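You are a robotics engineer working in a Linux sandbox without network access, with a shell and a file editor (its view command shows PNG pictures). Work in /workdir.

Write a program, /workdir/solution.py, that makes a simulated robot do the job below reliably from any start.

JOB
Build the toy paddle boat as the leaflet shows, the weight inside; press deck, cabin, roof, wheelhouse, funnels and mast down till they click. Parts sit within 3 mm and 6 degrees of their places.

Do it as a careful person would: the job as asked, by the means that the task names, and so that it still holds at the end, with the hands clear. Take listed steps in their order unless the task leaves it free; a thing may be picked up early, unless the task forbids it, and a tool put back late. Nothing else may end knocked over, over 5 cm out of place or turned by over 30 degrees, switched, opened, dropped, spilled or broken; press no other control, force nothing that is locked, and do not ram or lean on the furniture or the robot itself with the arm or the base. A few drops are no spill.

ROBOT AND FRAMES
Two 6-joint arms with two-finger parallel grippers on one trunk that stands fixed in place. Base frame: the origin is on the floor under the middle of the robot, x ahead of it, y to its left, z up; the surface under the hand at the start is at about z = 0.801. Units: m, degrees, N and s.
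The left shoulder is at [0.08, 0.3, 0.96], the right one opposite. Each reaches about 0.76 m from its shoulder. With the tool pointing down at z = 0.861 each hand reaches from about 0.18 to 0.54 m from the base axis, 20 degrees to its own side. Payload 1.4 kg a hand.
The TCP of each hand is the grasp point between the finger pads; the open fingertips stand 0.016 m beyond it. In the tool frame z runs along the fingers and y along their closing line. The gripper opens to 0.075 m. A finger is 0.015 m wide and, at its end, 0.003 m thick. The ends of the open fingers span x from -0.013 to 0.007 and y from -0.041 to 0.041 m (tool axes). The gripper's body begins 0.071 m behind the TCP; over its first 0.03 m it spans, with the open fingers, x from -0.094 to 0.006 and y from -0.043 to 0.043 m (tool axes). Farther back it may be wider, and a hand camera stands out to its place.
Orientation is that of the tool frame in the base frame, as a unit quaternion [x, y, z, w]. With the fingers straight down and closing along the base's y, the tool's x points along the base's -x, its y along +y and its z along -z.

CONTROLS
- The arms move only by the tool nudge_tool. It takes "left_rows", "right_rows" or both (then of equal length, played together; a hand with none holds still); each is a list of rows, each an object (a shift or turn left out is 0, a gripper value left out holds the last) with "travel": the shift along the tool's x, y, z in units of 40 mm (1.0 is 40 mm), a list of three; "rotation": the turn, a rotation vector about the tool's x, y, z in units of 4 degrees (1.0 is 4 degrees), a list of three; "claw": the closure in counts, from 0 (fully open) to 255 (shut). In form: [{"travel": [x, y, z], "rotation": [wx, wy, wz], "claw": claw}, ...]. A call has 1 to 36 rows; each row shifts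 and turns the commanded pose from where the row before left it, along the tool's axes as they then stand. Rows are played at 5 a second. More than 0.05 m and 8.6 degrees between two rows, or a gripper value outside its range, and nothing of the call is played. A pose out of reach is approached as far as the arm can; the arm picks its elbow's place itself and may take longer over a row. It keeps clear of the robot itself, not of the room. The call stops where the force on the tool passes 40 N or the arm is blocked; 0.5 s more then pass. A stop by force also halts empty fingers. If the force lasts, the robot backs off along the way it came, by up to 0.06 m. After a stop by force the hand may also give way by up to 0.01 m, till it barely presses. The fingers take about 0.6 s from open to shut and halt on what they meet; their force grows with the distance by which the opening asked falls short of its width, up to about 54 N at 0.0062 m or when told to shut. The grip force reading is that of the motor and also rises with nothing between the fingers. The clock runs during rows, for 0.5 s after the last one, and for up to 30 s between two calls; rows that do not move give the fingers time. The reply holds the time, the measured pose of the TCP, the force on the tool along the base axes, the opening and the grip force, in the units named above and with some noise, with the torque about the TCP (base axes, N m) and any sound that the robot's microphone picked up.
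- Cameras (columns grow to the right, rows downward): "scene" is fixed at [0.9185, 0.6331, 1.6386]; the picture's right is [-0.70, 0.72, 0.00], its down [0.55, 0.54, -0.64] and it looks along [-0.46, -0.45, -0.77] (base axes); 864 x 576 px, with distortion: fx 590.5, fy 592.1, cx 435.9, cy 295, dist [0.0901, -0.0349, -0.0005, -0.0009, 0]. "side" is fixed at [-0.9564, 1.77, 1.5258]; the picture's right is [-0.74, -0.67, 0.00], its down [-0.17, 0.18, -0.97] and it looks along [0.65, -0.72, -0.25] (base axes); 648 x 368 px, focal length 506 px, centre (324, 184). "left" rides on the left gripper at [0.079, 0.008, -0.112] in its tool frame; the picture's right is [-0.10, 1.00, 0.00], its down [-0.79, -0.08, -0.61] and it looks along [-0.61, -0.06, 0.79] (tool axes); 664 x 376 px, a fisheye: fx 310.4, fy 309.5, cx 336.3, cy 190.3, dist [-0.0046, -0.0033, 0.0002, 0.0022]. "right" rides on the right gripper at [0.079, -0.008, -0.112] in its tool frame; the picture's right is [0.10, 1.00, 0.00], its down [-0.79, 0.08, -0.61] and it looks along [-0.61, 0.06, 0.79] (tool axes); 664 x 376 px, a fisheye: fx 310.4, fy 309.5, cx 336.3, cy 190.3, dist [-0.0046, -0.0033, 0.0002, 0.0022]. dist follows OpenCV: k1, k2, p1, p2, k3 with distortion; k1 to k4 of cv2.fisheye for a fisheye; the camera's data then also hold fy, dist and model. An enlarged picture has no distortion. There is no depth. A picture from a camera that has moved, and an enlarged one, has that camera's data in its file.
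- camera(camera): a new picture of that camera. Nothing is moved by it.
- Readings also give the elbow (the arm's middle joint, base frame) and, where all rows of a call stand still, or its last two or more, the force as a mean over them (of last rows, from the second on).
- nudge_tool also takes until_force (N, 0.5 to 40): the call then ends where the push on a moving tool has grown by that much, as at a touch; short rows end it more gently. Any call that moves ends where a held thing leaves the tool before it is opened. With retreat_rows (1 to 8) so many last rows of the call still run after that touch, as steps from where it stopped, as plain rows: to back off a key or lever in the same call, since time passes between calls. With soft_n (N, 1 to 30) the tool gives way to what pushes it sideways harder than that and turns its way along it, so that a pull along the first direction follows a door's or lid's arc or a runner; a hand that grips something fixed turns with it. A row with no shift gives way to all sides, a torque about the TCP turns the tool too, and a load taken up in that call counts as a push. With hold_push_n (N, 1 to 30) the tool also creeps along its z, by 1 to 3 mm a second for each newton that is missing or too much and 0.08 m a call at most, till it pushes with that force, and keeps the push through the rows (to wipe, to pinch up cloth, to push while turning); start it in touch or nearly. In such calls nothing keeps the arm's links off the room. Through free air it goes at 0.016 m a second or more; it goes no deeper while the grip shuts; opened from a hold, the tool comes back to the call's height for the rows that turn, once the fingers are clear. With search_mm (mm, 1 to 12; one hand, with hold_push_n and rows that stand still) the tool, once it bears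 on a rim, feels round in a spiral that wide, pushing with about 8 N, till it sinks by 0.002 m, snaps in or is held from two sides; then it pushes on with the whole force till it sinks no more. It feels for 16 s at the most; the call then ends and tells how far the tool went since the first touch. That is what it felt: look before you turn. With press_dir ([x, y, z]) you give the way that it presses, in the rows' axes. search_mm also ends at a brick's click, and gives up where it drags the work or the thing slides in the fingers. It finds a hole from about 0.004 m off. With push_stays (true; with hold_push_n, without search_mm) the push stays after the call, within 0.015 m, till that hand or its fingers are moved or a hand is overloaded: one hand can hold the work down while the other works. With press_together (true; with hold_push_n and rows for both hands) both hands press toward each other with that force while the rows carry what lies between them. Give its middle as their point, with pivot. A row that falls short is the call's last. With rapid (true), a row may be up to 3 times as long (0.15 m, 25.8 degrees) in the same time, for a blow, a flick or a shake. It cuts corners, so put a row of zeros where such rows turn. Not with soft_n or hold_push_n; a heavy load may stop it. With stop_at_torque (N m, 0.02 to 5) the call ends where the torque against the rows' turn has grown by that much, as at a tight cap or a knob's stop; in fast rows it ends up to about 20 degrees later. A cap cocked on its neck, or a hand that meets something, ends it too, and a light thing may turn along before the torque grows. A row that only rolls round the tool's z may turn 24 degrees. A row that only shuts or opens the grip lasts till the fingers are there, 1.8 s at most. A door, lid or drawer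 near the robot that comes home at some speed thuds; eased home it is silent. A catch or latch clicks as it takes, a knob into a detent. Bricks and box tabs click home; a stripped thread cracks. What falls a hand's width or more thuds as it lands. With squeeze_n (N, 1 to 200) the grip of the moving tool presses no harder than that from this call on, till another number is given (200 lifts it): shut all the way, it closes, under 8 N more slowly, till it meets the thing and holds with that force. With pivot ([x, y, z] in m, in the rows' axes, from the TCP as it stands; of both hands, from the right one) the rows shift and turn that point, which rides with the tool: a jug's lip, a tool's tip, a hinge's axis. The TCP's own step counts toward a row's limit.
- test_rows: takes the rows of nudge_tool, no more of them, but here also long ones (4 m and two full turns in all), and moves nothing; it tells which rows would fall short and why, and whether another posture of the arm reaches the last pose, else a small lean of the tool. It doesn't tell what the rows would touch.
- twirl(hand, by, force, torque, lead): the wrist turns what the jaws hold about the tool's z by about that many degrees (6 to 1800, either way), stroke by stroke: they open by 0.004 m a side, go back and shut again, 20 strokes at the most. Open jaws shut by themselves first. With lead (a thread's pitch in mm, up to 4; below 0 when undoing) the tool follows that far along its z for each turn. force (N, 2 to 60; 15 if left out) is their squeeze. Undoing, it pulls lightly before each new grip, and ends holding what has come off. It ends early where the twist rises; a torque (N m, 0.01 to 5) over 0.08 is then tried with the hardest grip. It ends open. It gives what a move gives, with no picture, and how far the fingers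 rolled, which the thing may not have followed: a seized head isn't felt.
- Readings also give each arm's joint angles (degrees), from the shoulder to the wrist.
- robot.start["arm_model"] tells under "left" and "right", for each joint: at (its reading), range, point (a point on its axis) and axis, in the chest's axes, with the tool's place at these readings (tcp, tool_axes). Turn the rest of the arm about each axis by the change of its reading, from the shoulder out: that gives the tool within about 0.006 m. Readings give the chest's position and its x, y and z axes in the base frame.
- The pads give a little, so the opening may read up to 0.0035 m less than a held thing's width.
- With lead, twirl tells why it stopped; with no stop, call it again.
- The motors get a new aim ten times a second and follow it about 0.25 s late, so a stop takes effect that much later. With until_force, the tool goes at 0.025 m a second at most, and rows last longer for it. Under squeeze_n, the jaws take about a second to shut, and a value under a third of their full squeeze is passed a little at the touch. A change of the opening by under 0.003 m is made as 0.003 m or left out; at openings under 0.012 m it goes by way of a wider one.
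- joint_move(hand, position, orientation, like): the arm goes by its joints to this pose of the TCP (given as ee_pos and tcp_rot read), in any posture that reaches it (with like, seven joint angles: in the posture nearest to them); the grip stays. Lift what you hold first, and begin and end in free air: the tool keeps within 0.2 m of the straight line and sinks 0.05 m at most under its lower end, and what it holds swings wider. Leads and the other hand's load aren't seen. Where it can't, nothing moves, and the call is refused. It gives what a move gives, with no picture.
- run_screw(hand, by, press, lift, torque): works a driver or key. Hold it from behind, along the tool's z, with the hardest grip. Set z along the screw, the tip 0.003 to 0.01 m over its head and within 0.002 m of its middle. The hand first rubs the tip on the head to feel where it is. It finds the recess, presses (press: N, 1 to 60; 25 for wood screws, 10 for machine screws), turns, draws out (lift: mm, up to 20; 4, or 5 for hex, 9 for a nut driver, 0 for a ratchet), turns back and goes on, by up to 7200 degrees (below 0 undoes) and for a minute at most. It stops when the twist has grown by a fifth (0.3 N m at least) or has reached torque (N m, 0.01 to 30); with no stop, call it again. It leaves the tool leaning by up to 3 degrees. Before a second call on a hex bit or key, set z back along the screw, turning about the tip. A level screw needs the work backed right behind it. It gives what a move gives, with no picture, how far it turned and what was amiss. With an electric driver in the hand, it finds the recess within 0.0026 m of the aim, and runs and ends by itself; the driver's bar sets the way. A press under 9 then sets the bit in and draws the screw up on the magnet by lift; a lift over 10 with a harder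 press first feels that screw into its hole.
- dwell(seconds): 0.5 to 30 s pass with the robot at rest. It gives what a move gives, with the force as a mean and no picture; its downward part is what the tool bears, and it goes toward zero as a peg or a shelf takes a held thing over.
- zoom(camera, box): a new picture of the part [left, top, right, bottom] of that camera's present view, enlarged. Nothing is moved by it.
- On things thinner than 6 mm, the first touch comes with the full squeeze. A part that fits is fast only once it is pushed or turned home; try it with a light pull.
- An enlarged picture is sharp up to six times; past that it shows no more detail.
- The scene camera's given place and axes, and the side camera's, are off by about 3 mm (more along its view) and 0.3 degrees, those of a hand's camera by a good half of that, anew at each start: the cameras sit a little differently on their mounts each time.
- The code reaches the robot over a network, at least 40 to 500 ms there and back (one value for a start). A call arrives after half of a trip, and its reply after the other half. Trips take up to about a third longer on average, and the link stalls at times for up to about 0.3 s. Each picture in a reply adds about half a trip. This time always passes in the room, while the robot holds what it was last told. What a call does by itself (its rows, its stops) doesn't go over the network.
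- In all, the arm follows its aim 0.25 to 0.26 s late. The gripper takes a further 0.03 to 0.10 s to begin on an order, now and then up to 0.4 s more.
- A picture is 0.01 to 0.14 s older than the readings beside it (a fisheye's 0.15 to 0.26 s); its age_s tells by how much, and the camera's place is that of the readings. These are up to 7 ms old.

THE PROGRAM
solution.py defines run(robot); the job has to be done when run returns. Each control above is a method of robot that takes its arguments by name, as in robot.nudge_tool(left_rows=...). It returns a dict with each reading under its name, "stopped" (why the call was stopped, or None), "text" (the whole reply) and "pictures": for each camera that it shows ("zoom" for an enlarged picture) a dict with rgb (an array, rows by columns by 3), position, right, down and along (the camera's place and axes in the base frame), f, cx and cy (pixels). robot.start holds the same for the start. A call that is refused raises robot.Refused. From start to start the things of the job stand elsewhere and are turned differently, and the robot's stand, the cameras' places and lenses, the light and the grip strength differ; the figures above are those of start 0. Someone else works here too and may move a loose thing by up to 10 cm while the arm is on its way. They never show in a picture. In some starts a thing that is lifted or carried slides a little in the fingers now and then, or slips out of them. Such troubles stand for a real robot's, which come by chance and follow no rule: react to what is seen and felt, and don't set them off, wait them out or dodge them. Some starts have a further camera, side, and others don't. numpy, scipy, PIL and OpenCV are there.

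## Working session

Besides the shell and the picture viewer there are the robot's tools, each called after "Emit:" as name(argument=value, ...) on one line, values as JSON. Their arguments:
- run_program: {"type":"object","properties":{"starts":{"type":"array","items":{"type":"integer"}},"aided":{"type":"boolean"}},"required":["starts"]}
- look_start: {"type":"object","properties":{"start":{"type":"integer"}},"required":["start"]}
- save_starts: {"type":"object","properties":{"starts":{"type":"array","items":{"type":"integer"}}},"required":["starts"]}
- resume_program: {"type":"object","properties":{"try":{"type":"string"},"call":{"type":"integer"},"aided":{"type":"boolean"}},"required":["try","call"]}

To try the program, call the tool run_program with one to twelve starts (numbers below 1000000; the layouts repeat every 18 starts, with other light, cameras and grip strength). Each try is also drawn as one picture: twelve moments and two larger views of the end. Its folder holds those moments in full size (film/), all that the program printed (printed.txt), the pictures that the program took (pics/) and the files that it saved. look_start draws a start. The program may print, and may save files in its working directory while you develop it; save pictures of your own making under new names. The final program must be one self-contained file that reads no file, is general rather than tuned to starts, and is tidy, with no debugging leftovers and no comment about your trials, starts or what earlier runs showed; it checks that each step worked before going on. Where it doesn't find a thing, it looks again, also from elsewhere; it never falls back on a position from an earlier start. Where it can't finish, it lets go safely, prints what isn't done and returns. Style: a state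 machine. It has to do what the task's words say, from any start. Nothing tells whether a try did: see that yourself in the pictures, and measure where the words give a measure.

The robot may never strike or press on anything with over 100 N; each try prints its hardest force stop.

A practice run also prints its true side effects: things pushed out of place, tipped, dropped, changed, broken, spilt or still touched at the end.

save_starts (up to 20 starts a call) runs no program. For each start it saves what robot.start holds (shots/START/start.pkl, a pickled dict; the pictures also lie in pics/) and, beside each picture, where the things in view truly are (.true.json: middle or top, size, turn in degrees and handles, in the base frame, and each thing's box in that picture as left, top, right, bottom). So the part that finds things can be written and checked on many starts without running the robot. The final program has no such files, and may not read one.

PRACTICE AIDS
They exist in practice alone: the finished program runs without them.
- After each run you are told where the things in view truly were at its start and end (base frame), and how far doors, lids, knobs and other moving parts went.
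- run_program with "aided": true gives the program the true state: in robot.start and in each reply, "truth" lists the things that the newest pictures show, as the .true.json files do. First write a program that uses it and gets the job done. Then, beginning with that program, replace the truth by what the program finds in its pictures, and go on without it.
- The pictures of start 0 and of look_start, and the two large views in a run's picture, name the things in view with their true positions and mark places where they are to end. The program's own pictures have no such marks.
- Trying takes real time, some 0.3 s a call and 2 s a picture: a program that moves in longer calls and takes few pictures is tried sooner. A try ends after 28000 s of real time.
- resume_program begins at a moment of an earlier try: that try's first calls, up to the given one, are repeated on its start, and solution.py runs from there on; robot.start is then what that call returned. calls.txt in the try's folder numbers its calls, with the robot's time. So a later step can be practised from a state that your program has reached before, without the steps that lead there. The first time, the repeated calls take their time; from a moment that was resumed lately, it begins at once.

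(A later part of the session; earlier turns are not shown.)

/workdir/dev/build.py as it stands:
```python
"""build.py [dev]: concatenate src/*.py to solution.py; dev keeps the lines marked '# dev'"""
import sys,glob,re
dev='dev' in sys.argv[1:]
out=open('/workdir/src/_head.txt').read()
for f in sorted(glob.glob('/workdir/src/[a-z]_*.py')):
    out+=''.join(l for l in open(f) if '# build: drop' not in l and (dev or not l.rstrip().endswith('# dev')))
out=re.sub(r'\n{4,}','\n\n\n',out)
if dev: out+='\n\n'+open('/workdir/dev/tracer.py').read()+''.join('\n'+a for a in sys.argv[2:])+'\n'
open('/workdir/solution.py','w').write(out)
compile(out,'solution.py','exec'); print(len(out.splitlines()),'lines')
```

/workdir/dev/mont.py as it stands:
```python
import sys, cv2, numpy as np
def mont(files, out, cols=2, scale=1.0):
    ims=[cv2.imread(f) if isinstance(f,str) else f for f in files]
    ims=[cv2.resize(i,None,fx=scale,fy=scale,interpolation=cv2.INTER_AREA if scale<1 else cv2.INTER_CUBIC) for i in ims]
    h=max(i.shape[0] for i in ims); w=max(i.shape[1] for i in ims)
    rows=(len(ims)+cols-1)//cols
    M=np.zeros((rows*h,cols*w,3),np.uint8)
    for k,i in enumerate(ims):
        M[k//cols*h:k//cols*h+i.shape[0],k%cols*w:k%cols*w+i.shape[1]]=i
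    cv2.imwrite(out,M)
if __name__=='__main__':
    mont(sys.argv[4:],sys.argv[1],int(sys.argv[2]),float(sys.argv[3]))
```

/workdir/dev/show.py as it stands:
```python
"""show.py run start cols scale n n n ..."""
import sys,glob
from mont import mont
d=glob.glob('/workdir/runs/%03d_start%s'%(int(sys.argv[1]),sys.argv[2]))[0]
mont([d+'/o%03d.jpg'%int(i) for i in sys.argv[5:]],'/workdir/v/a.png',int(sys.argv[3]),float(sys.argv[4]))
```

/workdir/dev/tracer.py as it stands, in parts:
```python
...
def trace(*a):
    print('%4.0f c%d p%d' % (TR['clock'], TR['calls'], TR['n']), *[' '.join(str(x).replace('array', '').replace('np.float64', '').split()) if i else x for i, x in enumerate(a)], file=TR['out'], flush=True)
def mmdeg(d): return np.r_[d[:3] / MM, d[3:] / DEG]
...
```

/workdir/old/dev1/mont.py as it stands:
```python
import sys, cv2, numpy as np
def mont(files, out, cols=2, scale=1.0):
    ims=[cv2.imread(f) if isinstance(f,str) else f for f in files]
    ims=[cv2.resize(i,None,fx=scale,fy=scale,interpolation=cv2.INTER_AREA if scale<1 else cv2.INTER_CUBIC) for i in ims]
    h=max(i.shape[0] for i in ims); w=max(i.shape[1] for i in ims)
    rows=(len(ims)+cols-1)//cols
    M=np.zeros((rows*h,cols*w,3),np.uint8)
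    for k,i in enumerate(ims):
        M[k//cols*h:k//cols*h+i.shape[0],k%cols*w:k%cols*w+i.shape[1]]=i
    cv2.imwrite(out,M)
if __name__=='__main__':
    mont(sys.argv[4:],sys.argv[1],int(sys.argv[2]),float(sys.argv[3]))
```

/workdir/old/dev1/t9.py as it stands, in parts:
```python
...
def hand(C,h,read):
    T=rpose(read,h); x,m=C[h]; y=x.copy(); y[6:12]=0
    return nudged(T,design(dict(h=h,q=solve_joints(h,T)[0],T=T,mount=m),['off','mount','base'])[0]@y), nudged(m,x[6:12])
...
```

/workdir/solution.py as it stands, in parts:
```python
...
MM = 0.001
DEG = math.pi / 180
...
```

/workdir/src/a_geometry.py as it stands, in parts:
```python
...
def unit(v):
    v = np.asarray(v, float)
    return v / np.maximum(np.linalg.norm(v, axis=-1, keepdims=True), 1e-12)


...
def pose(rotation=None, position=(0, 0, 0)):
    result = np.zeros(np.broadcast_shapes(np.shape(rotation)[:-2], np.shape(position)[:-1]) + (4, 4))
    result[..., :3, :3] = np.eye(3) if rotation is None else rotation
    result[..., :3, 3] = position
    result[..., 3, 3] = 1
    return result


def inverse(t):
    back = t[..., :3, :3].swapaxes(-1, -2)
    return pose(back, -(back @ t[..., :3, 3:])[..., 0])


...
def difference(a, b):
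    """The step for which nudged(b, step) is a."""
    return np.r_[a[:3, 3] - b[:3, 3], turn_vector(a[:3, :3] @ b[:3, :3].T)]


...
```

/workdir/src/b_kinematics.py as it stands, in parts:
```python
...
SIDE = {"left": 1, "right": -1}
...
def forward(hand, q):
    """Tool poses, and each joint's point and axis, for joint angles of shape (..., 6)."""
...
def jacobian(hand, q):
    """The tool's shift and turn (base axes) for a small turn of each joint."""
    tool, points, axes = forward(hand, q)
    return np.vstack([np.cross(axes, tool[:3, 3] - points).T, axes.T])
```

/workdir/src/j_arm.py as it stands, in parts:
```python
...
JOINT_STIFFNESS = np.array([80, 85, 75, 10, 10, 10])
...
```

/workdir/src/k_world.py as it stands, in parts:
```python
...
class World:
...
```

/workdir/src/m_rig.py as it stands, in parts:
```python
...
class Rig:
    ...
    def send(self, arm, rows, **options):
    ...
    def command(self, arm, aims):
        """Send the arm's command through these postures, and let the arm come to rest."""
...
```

```bash
cd /workdir; cat > dev/lg <<'EOF'
#!/bin/bash
# lg RUN START [from-pattern] [exclude-regex]
f=$(printf "/workdir/runs/%03d_start%s/out.txt" $1 $2)
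sed -n "/${3:-CHOOSE}/,\$p" $f | grep -Ev "${4:- move | look | aim | travel |opening|CHOOSE| CHECK }" | sed -E 's/ +/ /g; s/\. /  /g; s/ +/ /g' | cut -c1-170
EOF
chmod +x dev/lg; dev/lg 14 4 | head -70; dev/lg 14 5 'FIT deck' ' look | aim |CHOOSE' | head -40
```

```text
 34 c16 p8 FETCH weight
 57 c24 p10 grasp miss [ 1.3 -0.6 0.4 0.1 0 -0.1]
 61 c26 p10 FIT weight
 69 c30 p10 amiss [('mast', (0.27))]
 69 c30 p12 in hand [ 0.7 0 -1.5 0.3 0.8 0.1]
 80 c38 p16 above [-0.3 -0.3 1.4 -0 0 0.1]
 86 c41 p16 down [-0.4 -0.2 6.3 -0.2 -0.1 0.1]
 90 c45 p18 CHECKED weight False 0.81 [-0.4 -0.4 0 -0.1 0.2 -0 ] ('true', [([ 13 , -0.5, 8 , -180 , 0 ])])
 90 c45 p18 FETCH deck
 106 c53 p20 grasp miss [ 0.5 -1.2 0.7 -0 0.1 -0.2]
 109 c55 p20 FIT deck
 125 c60 p20 amiss [('mast', (0.2))]
 125 c60 p20 amiss [('mast', (0.24))]
 125 c60 p22 in hand [ 0.2 0.1 0.2 0 0.1 -0.1]
 136 c68 p26 above [ 0.8 0.4 4.7 -0.1 -0.2 -0 ]
 143 c71 p26 down [-0 0.3 2.4 -0 0 -0.2]
 143 c71 p26 PRESS deck
 145 c72 p26 pushed 9 [ 0.7 0.1 10.2] [-1.2 0.3 -4.4 -0 0.3 -0.2]
 146 c73 p26 pushed 16 [ 1.3 -1.5 14.2] [-1.8 0.5 -6.6 -0 0.5 -0.2]
 148 c74 p26 TEXT ['heard: snap'] None
 148 c74 p26 pushed 22 [ 1.9 -2.8 21.1] [ -3.7 1.4 -10.7 0.1 0.7 -0.2]
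 154 c79 p28 CHECKED deck True 0.95 [-0.2 0 0.3 -0.1 0.2 -0.2] ('true', [([21 , 0.3, 18 , 0 , 0 ])])
 154 c79 p28 SEARCH ring
 166 c82 p29 spot mast ('0.26', ([125.6, 116.9, 10.7]), ([ 0.9, 0.4, -0.1]))
 175 c84 p30 spot mast ('0.33', ([ 124.6, -131 , 10.7]), ([ 0.9, 0.4, -0.1]))
 180 c86 p31 spot mast ('0.21', ([128.9, 90.9, 0 ]), ([-0., 0., 1.]))
 188 c88 p31 amiss [('funnel', (0.33))]
 188 c88 p32 spot mast ('0.60', ([ -40.7, -371 , 0.1]), ([0., 0., 1.]))
 188 c88 p32 FETCH ring
 209 c97 p34 grasp miss [-0.1 -0.3 1.8 0.3 -0.2 -0.1]
 214 c99 p34 FIT ring
 224 c103 p36 in hand [-0.6 -0.1 -1.3 0.6 -0.5 -0.7]
 229 c107 p36 amiss [('mast', (0.23))]
 234 c111 p40 above [ 0.7 0.8 5.3 0.5 -0.3 -0.1]
 241 c114 p40 down [ 0.3 0.5 1.4 0.4 -0.1 -0.1]
 244 c118 p42 CHECKED ring False 0.50 [ 0.2 0.1 0.5 -0.4 0.4 0.5] ('true', [([ -49 , -0.3, 19 , -158 , 0 ])])
 244 c118 p42 FETCH wheel
 266 c127 p44 grasp miss [-0 -0.2 -1.4 0.1 -0.2 -0.1]
 269 c129 p44 FIT wheel
 278 c133 p46 in hand [-0.1 0.1 -1.6 0.2 -0.4 -0.2]
 288 c141 p50 above [ 0.4 1 1.6 -0.1 -0.4 -0.1]
 294 c144 p50 down [ 0.7 -1.2 0.9 -0 0 -0.2]
 302 c146 p50 TEXT ['left hand out of reach, approached as far as the arm can: row 6 (row 6: the arm would meet the other arm; short by 0.006 m and 0.0 degrees)'] None
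 302 c148 p50 amiss [('hull', (0.03)), ('wheel', (0.07))]
 302 c148 p50 amiss [('hull', (0.23))]
 302 c148 p52 CHECKED wheel False 0.00 [ 0 -0 0 -0 -0 -0.] ('true', [([-98.2, 1.9, 11 , 0 , 52 ])])
 302 c148 p52 SEARCH wheel
 315 c151 p53 spot hull ('0.46', ([-31 , 58.9, 0.3]), ([0., 0., 1.]))
 325 c154 p54 spot hull ('0.17', ([-22.3, 111.4, -0.8]), ([-0.1, 0 , 1 ]))
 330 c156 p55 spot hull ('0.04', ([ 195.9, -256.3, -8 ]), ([0., 0., 1.]))
 338 c158 p56 spot hull ('0.03', ([-4.6, 93.2, 0 ]), ([-0., 0., 1.]))
 342 c160 p57 spot hull None
 342 c160 p57 spot hull ('0.45', ([-30.7, 58.9, 0.2]), ([-0., 0., 1.]))
 342 c160 p57 FETCH wheel
 360 c168 p59 grasp miss [ 0 -0.1 0.2 0.1 -0.3 0 ]
 364 c170 p59 FIT wheel
 375 c175 p61 in hand [ 0.7 0.1 -1.9 0.6 0.1 0.1]
 386 c183 p65 above [0.8 0.6 2.8 0.1 0.1 0.2]
 391 c185 p65 down [-0.1 -0.1 2.1 0 -0.2 0.1]
 394 c189 p67 CHECKED wheel False 0.84 [-0.1 0.4 0.1 0.4 -0 -0 ] ('true', [([-98.1, -1.1, 11 , 0 , 56 ])])
 394 c189 p67 FETCH cabin
 411 c197 p69 grasp miss [ 0.5 -0.5 0.1 0 0.1 0.1]
 415 c199 p69 FIT cabin
 415 c199 p69 Traceback (most recent call last):
 File "solution.py", line 2098, in run
 try: plain_run(Spy(robot))
 ~~~~~~~~~^^^^^^^^^^^^
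 File "solution.py", line 2048, in run
 Builder(robot).run()
 ~~~~~~~~~~~~~~~~~~^^
 143 c81 p31 FIT deck
 147 c82 p31 travel left [-57.6 46.6 64 24.3 -2 -0.5] shortfall 0.0
 149 c83 p31 TEXT ['stopped in row 6 (left hand): the held thing left the tool; the commanded pose is now the measured one'] stopped in row 6 (left hand): the held thing 
 149 c83 p31 SETBACK the left arm was stopped: stopped in row 6 (left hand): the held thing left the tool; the commanded pose is now the measured one
 149 c83 p31 RECOVER deck
 151 c85 p31 opening 51.8 51.4
 153 c86 p31 move left 6 miss [-0.4 1.4 -4.8 0.6 0.6 -0.1] trim [0 0 0 0 0 0.] F [-0.3 0.2 -0.2]
 153 c86 p31 SEARCH deck
 159 c88 p32 spot deck ('0.55', ([ 49.5, 288.6, 1.8]), ([ 0., -0., 1.]))
 159 c88 p32 FETCH deck
 159 c88 p32 travel left [ -2.8 29.1 101.5 50.3 -47.7 -91.2] shortfall 0.0
 168 c91 p33 move left 5 miss [-0 0.2 -2.4 -0.1 0.3 0.2] trim [0 0 0 0 0 0.] F [ 0.3 0.4 -0.1]
 169 c92 p33 move left 4 miss [ 1 -0.2 2.7 -0.2 -0.4 -0.3] trim [ 0 -0.1 1.9 0.1 -0.3 -0.2] F [ 0.6 -0.4 1 ]
 171 c94 p34 move left 4 miss [-0.8 1 1 -0.2 0.2 0.3] trim [-0.8 -0 -0.3 0.2 0.1 0.1] F [ 2.1 0.2 -0.1]
 172 c95 p34 move left 3 miss [ 1.4 -0.7 2.4 -0.3 -0.2 0.1] trim [-0.1 -0.8 -1.1 0.3 -0.1 -0.1] F [ 0.4 -0.4 0.2]
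 172 c95 p34 grasp miss [ 2.1 -1.4 1.2 0.3 0.3 -0.1]
 174 c96 p34 opening 0.0 35.2
 175 c97 p34 move left 5 miss [-2.3 0.4 -7.9 0.7 0.8 -0.3] trim [-1.2 -0.3 -3 0.6 0.1 -0.2] F [ 0.9 0.3 -0.8]
 175 c97 p34 FIT deck
 175 c97 p34 travel left [-57.6 46.6 63.6 24.4 -2 -0.4] shortfall 0.0
 184 c101 p36 in hand [ 0.9 -0 1 0.4 0.2 -0.5]
 186 c102 p36 move left 4 miss [-0.4 2.1 -2.4 0.3 0.6 -0.2] trim [0 0 0 0 0 0.] F [ 0.4 -0.4 -0.2]
 188 c103 p36 move left 3 miss [ 0 0.4 3 -0 -0 0.1] trim [ 0.3 -1.7 1.9 -0.2 -0.5 0.2] F [ 2.8 -3.6 -0.7]
 189 c106 p38 move left 2 miss [ 0.5 -0.3 1.1 0.1 -0.3 0.2] trim [ 0.3 -2 -0.5 -0.2 -0.4 0.1] F [ 0.6 -0.7 -0.7]
 190 c107 p38 move left 2 miss [ 0.3 0.5 -2.2 0 -0.1 0.2] trim [-0.1 -1.7 -1.4 -0.3 -0.2 -0 ] F [ 0.2 -0.8 0.1]
 190 c109 p40 above [-0.1 1.4 0.6 -0.1 -0.1 0.3]
 190 c109 p40 AGAIN [-0.1 1.4 0.6 -0.1 -0.1 0.3]
 193 c110 p40 move left 4 miss [ -0.9 1.2 -11.4 0.4 0.4 0 ] trim [-0.3 -2.1 0.4 -0.3 -0.1 -0.2] F [-0.1 -0.2 -0.3]
 193 c110 p40 in hand [ 0.9 -0.1 1.1 0.5 0.2 -0.4]
 194 c111 p40 move left 5 miss [-0.4 -0.9 1.7 0.1 0 0 ] trim [-0.3 -2.1 0.4 -0.3 -0.1 -0.2] F [-0.7 0.4 0 ]
 196 c112 p40 move left 3 miss [-0.7 0.8 -0.4 0.2 0.2 0.2] trim [-0 -1.4 -1 -0.4 -0.1 -0.2] F [ 0.8 -0.2 0.2]
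 198 c115 p42 move left 2 miss [-0.4 -0.3 0.7 -0.2 0.2 -0 ] trim [ 0.5 -2 -0.6 -0.5 -0.3 -0.3] F [-0.1 -1 0 ]
 199 c116 p42 move left 2 miss [-0.1 -0.3 1.4 -0.2 0.2 -0 ] trim [ 0.8 -1.8 -1.2 -0.4 -0.4 -0.3] F [ 0.2 -0.7 0 ]
 199 c118 p44 above [-0.4 -0.6 4.5 -0.4 0 -0 ]
 201 c119 p44 move left 4 miss [-0 -1.3 5.1 -0.3 -0.4 -0.4] trim [ 0.9 -1.6 -2.3 -0.2 -0.5 -0.3] F [ 0.9 -0.6 4.6]
 202 c120 p44 move left 1 miss [ 0.5 -1.1 4.4 -0.3 -0.4 -0.4] trim [ 0.9 -1.6 -6.3 -0.2 -0.5 -0.3] F [0.2 0.6 5.7]
 203 c121 p44 move left 1 miss [ 0.5 -1.3 4.1 -0.3 -0.6 -0.2] trim [ 0.9 -1.6 -9.3 -0.2 -0.5 -0.3] F [-2.3 2.6 7 ]
 203 c121 p44 AGAIN [ 0.7 -1.5 -1.9 -0.3 -0.6 -0.2]
 204 c122 p44 move left 5 miss [ -0.8 0.5 -20.6 0.7 0.1 -0.3] trim [ 0.9 -1.6 -9.3 -0.2 -0.5 -0.3] F [ 0.5 0.1 -0.5]
 204 c122 p44 in hand [ 0.9 0 1 0.5 0.2 -0.5]
```

```bash
cd /workdir; dev/lg 14 5 'c122' ' look | aim |CHOOSE' | cut -c1-130 | grep -v 'move left [234] ' | head -50; cd dev;  timeout 60 python show.py 14 5 2 0.7 43 44
```

```text
 204 c122 p44 move left 5 miss [ -0.8 0.5 -20.6 0.7 0.1 -0.3] trim [ 0.9 -1.6 -9.3 -0.2 -0.5 -0.3] F [ 0.5 0.1 -0.5]
 204 c122 p44 in hand [ 0.9 0 1 0.5 0.2 -0.5]
 206 c123 p44 move left 5 miss [ -0.2 -0.5 -11.9 0.3 -0.1 -0.4] trim [ 0.9 -1.6 -9.3 -0.2 -0.5 -0.3] F [ 0.7 -0.6 -0.3]
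 210 c130 p48 above [-0 0.7 2.4 0.2 -0 0.2]
 214 c132 p48 move left 1 miss [ 1.2 -0 2.7 -0.5 -0 0.1] trim [ 1.8 -2.1 3.3 -1.1 -0.5 -0.2] F [-1 0.2 0.3]
 215 c133 p48 move left 1 miss [-0.1 -0.8 2.4 -0.6 -0.2 -0 ] trim [ 1.8 -2.1 0.6 -1.1 -0.5 -0.2] F [-0.2 -1.2 0.1]
 216 c134 p48 move left 5 miss [-0.4 -0.6 0.8 -0.5 -0.1 -0.1] trim [ 1.8 -2.1 0.6 -1.1 -0.5 -0.2] F [-2.3 2.7 -0.4]
 216 c134 p48 down [-0.4 -0.8 3.9 -0.5 -0.1 -0.1]
 216 c134 p48 PRESS deck
 218 c135 p48 pushed 9 [ 1.4 -0.3 6.9] [-1 2.3 -5.4 0.5 0.3 -0.1]
 219 c136 p48 pushed 16 [ 1.1 -2.7 14.8] [-2.4 4.3 -9 1 0.6 -0.1]
 220 c137 p48 pushed 22 [ 1.7 -2.5 20.3] [ -4.4 6.6 -13.4 1.7 0.9 -0.3]
 222 c138 p48 TEXT ['heard: snap', 'stops so far: 1', 'stopped in row 4 (left hand): the arm was blocked; the commanded pose is no
 222 c138 p48 SETBACK the left arm was stopped: stopped in row 4 (left hand): the arm was blocked; the commanded pose is now the m
 222 c138 p48 RECOVER deck
 224 c139 p48 TEXT ['stops so far: 1'] None
 225 c140 p48 TEXT ['stops so far: 1'] None
 225 c140 p48 FIT deck
 228 c141 p48 TEXT ['stops so far: 1'] None
 228 c141 p48 travel left [-57.6 45.7 65.3 22.7 -1.7 -0.9] shortfall 0.0
 230 c142 p48 TEXT ['stops so far: 1'] None
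 233 c143 p48 TEXT ['stops so far: 1'] None
 233 c145 p48 amiss [('hull', (0.06))]
 233 c145 p48 amiss [('hull', (0.15))]
 233 c145 p50 in hand [ 0.3 -0.1 -0.2 -0.1 2.1 0 ]
 233 c145 p50 SETBACK the boat is not where it was
 233 c145 p50 RECOVER deck
 236 c146 p50 TEXT ['stops so far: 1'] None
 237 c147 p50 TEXT ['stops so far: 1'] None
 237 c147 p50 SEARCH deck
 243 c148 p50 TEXT ['left hand out of reach, approached as far as the arm can: row 24 (row 24: joint 4 at its end (1 is at the sho
 248 c149 p50 TEXT ['stops so far: 1'] None
 248 c150 p51 spot hull ('0.07', ([ 178.6, -264.6, -8 ]), ([-0., -0., 1.]))
 254 c151 p51 TEXT ['stops so far: 1'] None
 254 c152 p52 spot hull ('0.09', ([ 204.8, -291 , -8 ]), ([0., 0., 1.]))
 255 c153 p52 TEXT ['left hand out of reach, approached as far as the arm can: row 1 (row 1: joint 4 at its end (1 is at the shoul
 255 c154 p52 amiss [('wheel', (0.0))]
 255 c154 p52 amiss [('wheel', (0.0))]
 255 c154 p53 spot hull ('0.12', ([ 4.7, 463.1, -8 ]), ([0., 0., 1.]))
 258 c155 p53 TEXT ['stops so far: 1'] None
 258 c156 p54 spot hull None
 260 c157 p54 TEXT ['left hand out of reach, approached as far as the arm can: row 1 (row 1: joint 4 at its end (1 is at the shoul
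 260 c158 p55 spot hull ('0.11', ([ 10.2, 469.2, -8 ]), ([0., 0., 1.]))
 260 c158 p55 spot hull ('0.09', ([-13.4, 321.2, -0 ]), ([-0., 0., 1.]))
 260 c158 p55 spot hull ('0.10', ([ 15.8, 454.1, -8 ]), ([-0., 0., 1.]))
 260 c158 p55 spot wheel None
 260 c158 p55 SEARCH deck
 268 c159 p55 TEXT ['stops so far: 1'] None
 268 c160 p56 spot hull None
 274 c161 p56 TEXT ['stops so far: 1'] None
```

View /workdir/v/a.png

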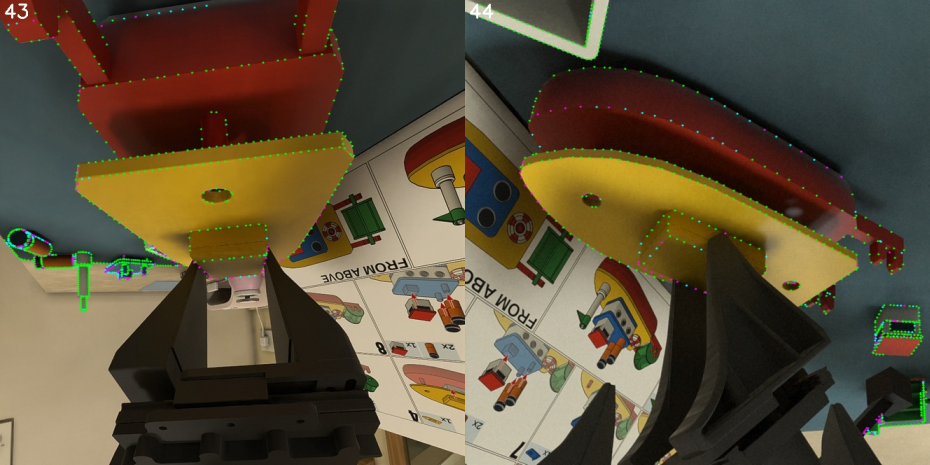

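```bash
cd /workdir; dev/lg 14 4 'c129' 'xxx' | cut -c1-150 | head -24; cd dev;  timeout 60 python show.py 14 4 4 0.45 49 50 51 52
```

```text
 269 c129 p44 move left 5 miss [-2.3 -0.3 -5.2 0.2 0.3 -0.1] trim [-0.8 -0 -1.6 0.3 0.2 0.2] F [-1.9 1.7 -0.5]
 269 c129 p44 FIT wheel
 269 c129 p44 travel left [-40.5 39.7 64.3 71.4 0.4 -48.5] shortfall 0.0
 274 c130 p44 aim right [13.9 30 69.7 74.2 48.8 49.6] of 32
 278 c133 p46 look board 0.80/155 hull 0.64/47 deck 0.76/87 ring 0.44/148 wheel 0.66/163 wheelho 0.59/13 flag 0.90/158
 278 c133 p46 in hand [-0.1 0.1 -1.6 0.2 -0.4 -0.2]
 282 c134 p46 move left 5 miss [-0.6 0 2.2 -0.3 0.1 0.2] trim [0 0 0 0 0 0.] F [-0.9 1.7 0 ]
 284 c135 p46 move left 3 miss [-0.1 0.2 -0.2 -0.2 -0 -0.1] trim [ 0.4 -0.1 -1.8 0.3 -0.1 -0.1] F [-0.1 0.2 0.1]
 284 c137 p48 look board 0.78/52 hull 0.73/58 deck 0.76/44 ring 0.43/190 wheel 0.72/151
 286 c138 p48 move left 2 miss [ 0.4 -0.2 1 -0.3 0.2 -0 ] trim [ 0.5 -0.3 -1.6 0.4 -0.1 -0 ] F [-0.6 0.8 0.6]
 288 c139 p48 move left 2 miss [ 0.1 1.4 -1.8 0.3 -0.3 -0.1] trim [ 0.1 -0.1 -2.4 0.6 -0.3 0 ] F [-1.4 2.3 -0.4]
 288 c141 p50 look board 0.77/43 hull 0.58/50 deck 0.76/51 ring 0.48/206 wheel 0.68/152
 288 c141 p50 above [ 0.4 1 1.6 -0.1 -0.4 -0.1]
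 292 c142 p50 move left 4 miss [ 1.2 -0.8 2.7 -0.2 -0.3 -0.2] trim [ 0.1 -1.2 -1 0.4 -0 0 ] F [-0.2 -0.7 0 ]
 293 c143 p50 move left 1 miss [ 1.2 -0.9 -0.5 -0.2 -0.2 -0.2] trim [ 0.1 -1.2 -3.7 0.4 -0 0 ] F [-0.1 0.7 0.1]
 294 c144 p50 move left 2 miss [ 0.7 -1.1 -1.1 -0 0 -0.2] trim [ 0.1 -1.2 -3.7 0.4 -0 0 ] F [0.2 0.4 0.6]
 294 c144 p50 down [ 0.7 -1.2 0.9 -0 0 -0.2]
 294 c144 p50 CHECK wheel
 300 c145 p50 opening 62.0 48.099999999999994
 302 c146 p50 TEXT ['left hand out of reach, approached as far as the arm can: row 6 (row 6: the arm would meet the other arm; short by 0.006 m and 0.
 302 c146 p50 move left 6 miss [ -1.1 1.7 -14.5 0.7 0.7 0 ] trim [ 0.1 -1.2 -3.7 0.4 -0 0 ] F [-0.8 0.6 -0.8]
 302 c148 p50 amiss [('hull', (0.03)), ('wheel', (0.07))]
 302 c148 p50 amiss [('hull', (0.23))]
 302 c148 p52 look board 0.83/69 flag 0.62/16
```

View /workdir/v/a.png

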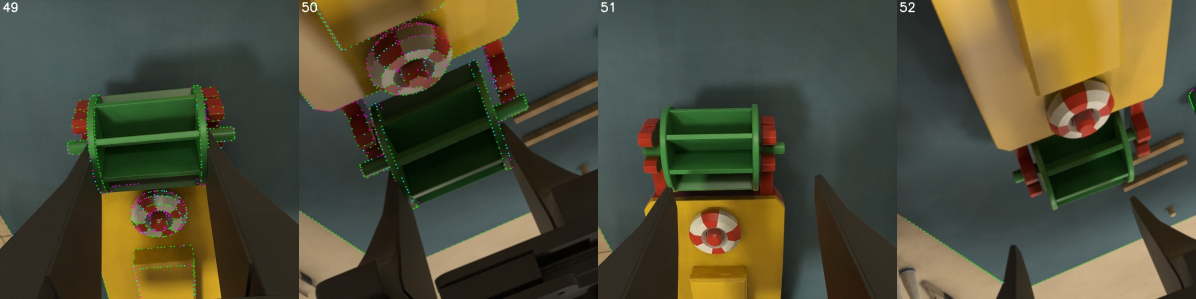

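```bash
cd /workdir; dev/lg 14 4 'c160' 'xxx' | grep 'move left' | cut -c1-110 | head -5; cat > /tmp/x1.py <<'EOF'
def plain_run(robot):
    start = dict(robot.start); start['pictures'] = {n: robot.camera(camera=n)['pictures'][n] for n in SIDE}
    world = World(start); rig = Rig(robot, world); arm = world.arms[0]
    def wound(force): return arm.q + force * np.r_[-Z, 0, 0, 0] @ jacobian(arm.name, arm.q) / JOINT_STIFFNESS
    def say(*a): trace(*a, 'F', arm.force, 'lag', mmdeg(difference(arm.sent, forward(arm.name, arm.q)[0])), 'j', (arm.aim - arm.q) / DEG, 'at', arm.hand.pose[:3, 3] / MM)
    plain_send = rig.send
    for options in ({}, dict(soft_n=30), dict(until_force=40)):
        rig.send = lambda arm, rows: plain_send(arm, rows, **options)
        try:
            for force in (10, 16, 20, 22, 24, 26, 28, 30, 32, 34):
                rig.command(arm, np.linspace(arm.aim, wound(force), 3)[1:]); say(options, force)
        except Setback as e: say('stopped')
        rig.send = plain_send
        rig.command(arm, np.linspace(arm.aim, wound(0), 5)[1:]); say('relaxed')
    tool = forward(arm.name, arm.q)[0]
    way = unit((inverse(tool) @ forward(arm.name, wound(25))[0])[:3, 3])
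    for n in (20, 30):
        rig.send(arm, [{}] * 12, hold_push_n=n, press_dir=way.tolist()); say('hold', n)
    rig.send(arm, [{}] * 3); say('after')
EOF
python dev/build.py dev "$(cat /tmp/x1.py)"
```

```text
 354 c164 p58 move left 6 miss [-2.6 1.1 -3.9 -0.5 0 0.1] trim [0 0 0 0 0 0.] F [-1.5 0.7 0.1]
 356 c165 p58 move left 4 miss [ 1.8 -1.4 0.6 0 -0.3 -0.1] trim [ 2.1 -0.9 3.1 0.4 -0 -0 ] F [ 0.9 -0.9 1.1]
 358 c167 p59 move left 4 miss [-0.9 1.2 -1.3 0 0.2 -0.2] trim [ 0.7 0.2 2.6 0.4 0.3 -0 ] F [-0.6 0.1 -0.6]
 360 c168 p59 move left 3 miss [ 0 0.2 0.1 0.1 0.2 -0.2] trim [ 1.4 -0.8 3.7 0.4 0.1 0.1] F [0.4 1 0.4]
 364 c170 p59 move left 5 miss [ 0.7 0.6 -6.3 0.4 0.4 0.2] trim [ 1.4 -0.9 3.8 0.3 -0.1 0.2] F [ 0.2 0.5 -0.7]
2120 lines
```

Emit:
resume_program(try="014_start5", call=134, aided=true)

```text
start 5: the program ran to its end; ended at 256 s after 23 calls; force stops 0; side effects: pb deck is still touched; pb weight does not stay where it was left; pb deck does not stay where it was left; picture: runs/015_start5/film.png
truly, at the start (base frame, m): boat hull middle [0.347, -0.153, 0.831], turned -57.0 degrees; metal weight middle [0.321, 0.093, 0.814], turned 52.0 degrees; paddle wheel middle [0.327, 0.156, 0.825], turned -93.0 degrees; green flag middle [0.385, 0.278, 0.812], turned 51.0 degrees; life ring middle [0.396, 0.008, 0.808], turned -173.0 degrees; boat deck middle [0.426, 0.144, 0.813], turned -93.0 degrees; boat cabin middle [0.394, -0.352, 0.82], turned -48.0 degrees; cabin roof middle [0.362, -0.539, 0.817], turned -102.0 degrees; boat wheelhouse middle [0.31, 0.003, 0.818], turned -115.0 degrees; orange funnel middle [0.251, -0.435, 0.813], turned -70.0 degrees; orange funnel middle [0.263, -0.517, 0.813], turned 4.0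 degrees; boat mast middle [0.298, -0.502, 0.844], turned -93.0 degrees; dabber dish middle [0.518, -0.428, 0.885], slid to -0.0 (shut 0.0, open 0.004); boat work board middle [0.357, -0.134, 0.804], turned -93.0 degrees; polish remover dabber middle [0.518, -0.428, 0.837], turned -93.0 degrees; pacifier middle [0.558, 0.341, 0.818], turned -93.0 degrees
truly, at the end (base frame, m): boat hull middle [0.363, -0.189, 0.849], turned -57.0 degrees; metal weight middle [0.367, -0.196, 0.861], turned 123.0 degrees; paddle wheel middle [0.327, 0.156, 0.825], turned -93.0 degrees; green flag middle [0.385, 0.278, 0.812], turned 51.0 degrees; life ring middle [0.396, 0.008, 0.808], turned -173.0 degrees; boat deck middle [0.37, -0.2, 0.874], turned -57.0 degrees; boat cabin middle [0.393, -0.352, 0.82], turned -48.0 degrees; cabin roof middle [0.362, -0.539, 0.817], turned -102.0 degrees; boat wheelhouse middle [0.31, 0.003, 0.818], turned -115.0 degrees; orange funnel middle [0.251, -0.434, 0.813], turned -30.0 degrees; orange funnel middle [0.263, -0.517, 0.813], turned -37.0 degrees; boat mast middle [0.298, -0.501, 0.844], turned -93.0 degrees; boat work board middle [0.357, -0.134, 0.804], turned -93.0 degrees; boat leaflet middle [0.575, -0.146, 0.928], turned -93.0 degrees; nail care drawer middle [0.46, -0.239, 0.654], slid to 0.0 (shut 0.0, open 0.425); dabber dish middle [0.518, -0.428, 0.885], slid to -0.0 (shut 0.0, open 0.004)
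truly, parts that move: dabber dish slides from 0 (shut) to 4 (open) mm: -0 at the start, -0 to -0 on the way, -0 at the end; nail care drawer slides from 0 (shut) to 425 (open) mm: 0 at the start, 0 to 0 on the way, 0 at the end
```

```bash
cd /workdir; dev/lg 15 5 'c' "TEXT \['stops so far: .'\]" | cut -c1-200
```

```text
 0 c1 p0 TEXT ['taken'] None
 0 c2 p0 TEXT ['taken'] None
 218 c3 p0 {} 10 F [ 0.1 -1.7 10.8] lag [-28.4 44.2 -67.3 12.3 7.8 0.1] j [-0 3.7 2.4 8.4 0.1 0.2] at [ 378 -209.3 863.4]
 219 c4 p0 {} 16 F [-2.6 0.4 16.1] lag [ -48.4 77.5 -104.4 19.8 12.3 0.3] j [-0 6.1 4.6 12.6 0.3 0.1] at [ 376.9 -207.4 859.9]
 221 c5 p0 {} 20 F [ 0.5 0.2 19.6] lag [ -61.9 100.2 -122.2 24.8 15.4 0.1] j [ 0.1 7.7 5.3 16.2 0.3 -0.1] at [ 375.4 -205.7 856 ]
 222 c6 p0 TEXT ['heard: snap'] None
 222 c6 p0 {} 22 F [ 0.3 -0.7 22.7] lag [ -70.2 113.4 -132 27.4 17 0.3] j [ 0 8.4 6.3 17.5 0.5 0.1] at [ 375.1 -205.7 854.7]
 223 c7 p0 {} 24 F [ 0.3 0.2 23.8] lag [ -77.4 124.9 -139.4 30 18.5 0.2] j [ 0 9.3 6.5 19.4 0.4 -0.1] at [ 374.6 -205.4 853 ]
 224 c8 p0 {} 26 F [ 0 -0.8 24.6] lag [ -84.6 136.3 -142.5 32 19.7 0.2] j [-0 9.6 7.4 20.6 0.5 -0.1] at [ 373.9 -204.2 847.3]
 226 c9 p0 TEXT ['stops so far: 1', 'stopped in row 3 (left hand): the arm was blocked; the commanded pose is now the measured one'] stopped in row 3 (left hand): the arm
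 226 c9 p0 stopped F [-1 3 -2.7] lag [0 0 0 0 0 0.] j [0 0 0 0 0 0.] at [ 379.9 -215.5 868.3]
 227 c10 p0 relaxed F [-1.2 2.1 1.8] lag [ 1.5 -3.9 3.8 -1.2 -0.5 -0.2] j [ 0 -0.1 0 -1.2 -0.3 0 ] at [ 378.4 -211.6 864.5]
 229 c11 p0 {'soft_n': 30} 10 F [ 0.3 -1.8 12.3] lag [-28.5 45.1 -69.8 12.3 7.6 0.3] j [-0.1 3.7 2.8 7.9 0.4 0.2] at [ 377.2 -208.8 859.8]
 230 c12 p0 {'soft_n': 30} 16 F [ 0.2 -2.1 16.8] lag [ -48.9 78.4 -104.4 20.2 12.6 0.1] j [ 0 6.3 4 13.5 0.1 0 ] at [ 375.8 -206.3 855.5]
 231 c13 p0 {'soft_n': 30} 20 F [ 1.2 -4.3 21 ] lag [ -64.2 103.1 -125.3 25.5 15.7 0.2] j [-0 7.8 5.4 16.7 0.4 0.1] at [ 375.2 -205.3 853.8]
 233 c14 p0 TEXT ['stops so far: 2', 'stopped in row 3 (left hand): the arm was blocked; the commanded pose is now the measured one'] stopped in row 3 (left hand): the ar
 233 c14 p0 stopped F [-1 2.4 -1.3] lag [0 0 0 0 0 0.] j [0 0 0 0 0 0.] at [ 379.9 -214.1 867.9]
 235 c15 p0 relaxed F [-1.6 1.9 0.5] lag [ 1.6 -3.8 3.5 -1.1 -0.5 -0.1] j [-0 -0 -0 -1.2 -0.2 0.1] at [ 378.3 -210.3 864.4]
 239 c16 p0 {'until_force': 40} 10 F [ 1.1 -2.9 9.2] lag [-29.2 45.5 -72.1 12.6 7.8 0.3] j [-0.1 3.9 2.7 8.3 0.4 0.2] at [ 377.1 -206.9 860.3]
 242 c17 p0 {'until_force': 40} 16 F [ 0.8 -2.7 13.3] lag [ -49.5 81.2 -107.8 20.9 13.2 0.1] j [ 0.2 6.4 3.9 14.4 -0 -0.1] at [ 375 -205.5 857.1]
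 245 c18 p0 {'until_force': 40} 20 F [ 2.4 -4.3 18.1] lag [ -65.5 104.6 -127 26.6 16.5 0.3] j [-0 8.2 4.2 18.9 0.3 0.1] at [ 373.9 -203.2 853.8]
 247 c19 p0 TEXT ['stops so far: 3', 'stopped in row 3 (left hand): the arm was blocked; the commanded pose is now the measured one'] stopped in row 3 (left hand): the ar
 247 c19 p0 stopped F [-0.3 1.5 -1.8] lag [0 0 0 0 0 0.] j [0 0 0 0 0 0.] at [ 378.7 -212.6 868.3]
 248 c20 p0 relaxed F [-0.6 1.7 -0.1] lag [ 2 -4.6 4.3 -1.4 -0.7 -0 ] j [-0 0 -0 -1.6 -0.1 0.1] at [ 376.7 -208 864 ]
 251 c21 p0 hold 20 F [ 1.9 -3.4 7 ] lag [ 8.8 -16.1 -3.4 8.2 5.4 -0 ] j [ -0.1 5.9 -17.9 21.8 -0 0.2] at [ 369.9 -196.5 871.7]
 254 c22 p0 hold 30 F [ 3.6 -6.3 8.6] lag [ 20.5 -33.4 -5.1 17.5 11.3 0.1] j [ -0 7.6 -32.8 46 0.1 0.3] at [ 358.2 -179.2 873.4]
 256 c23 p0 after F [ 3.3 -5.7 11.3] lag [ 20.6 -33.5 -4.8 17.3 11.3 0.1] j [ -0 7.6 -32.8 45.8 -0 0.3] at [ 358.1 -179.1 873.1]
 256 c23 p0 cpu 1
```

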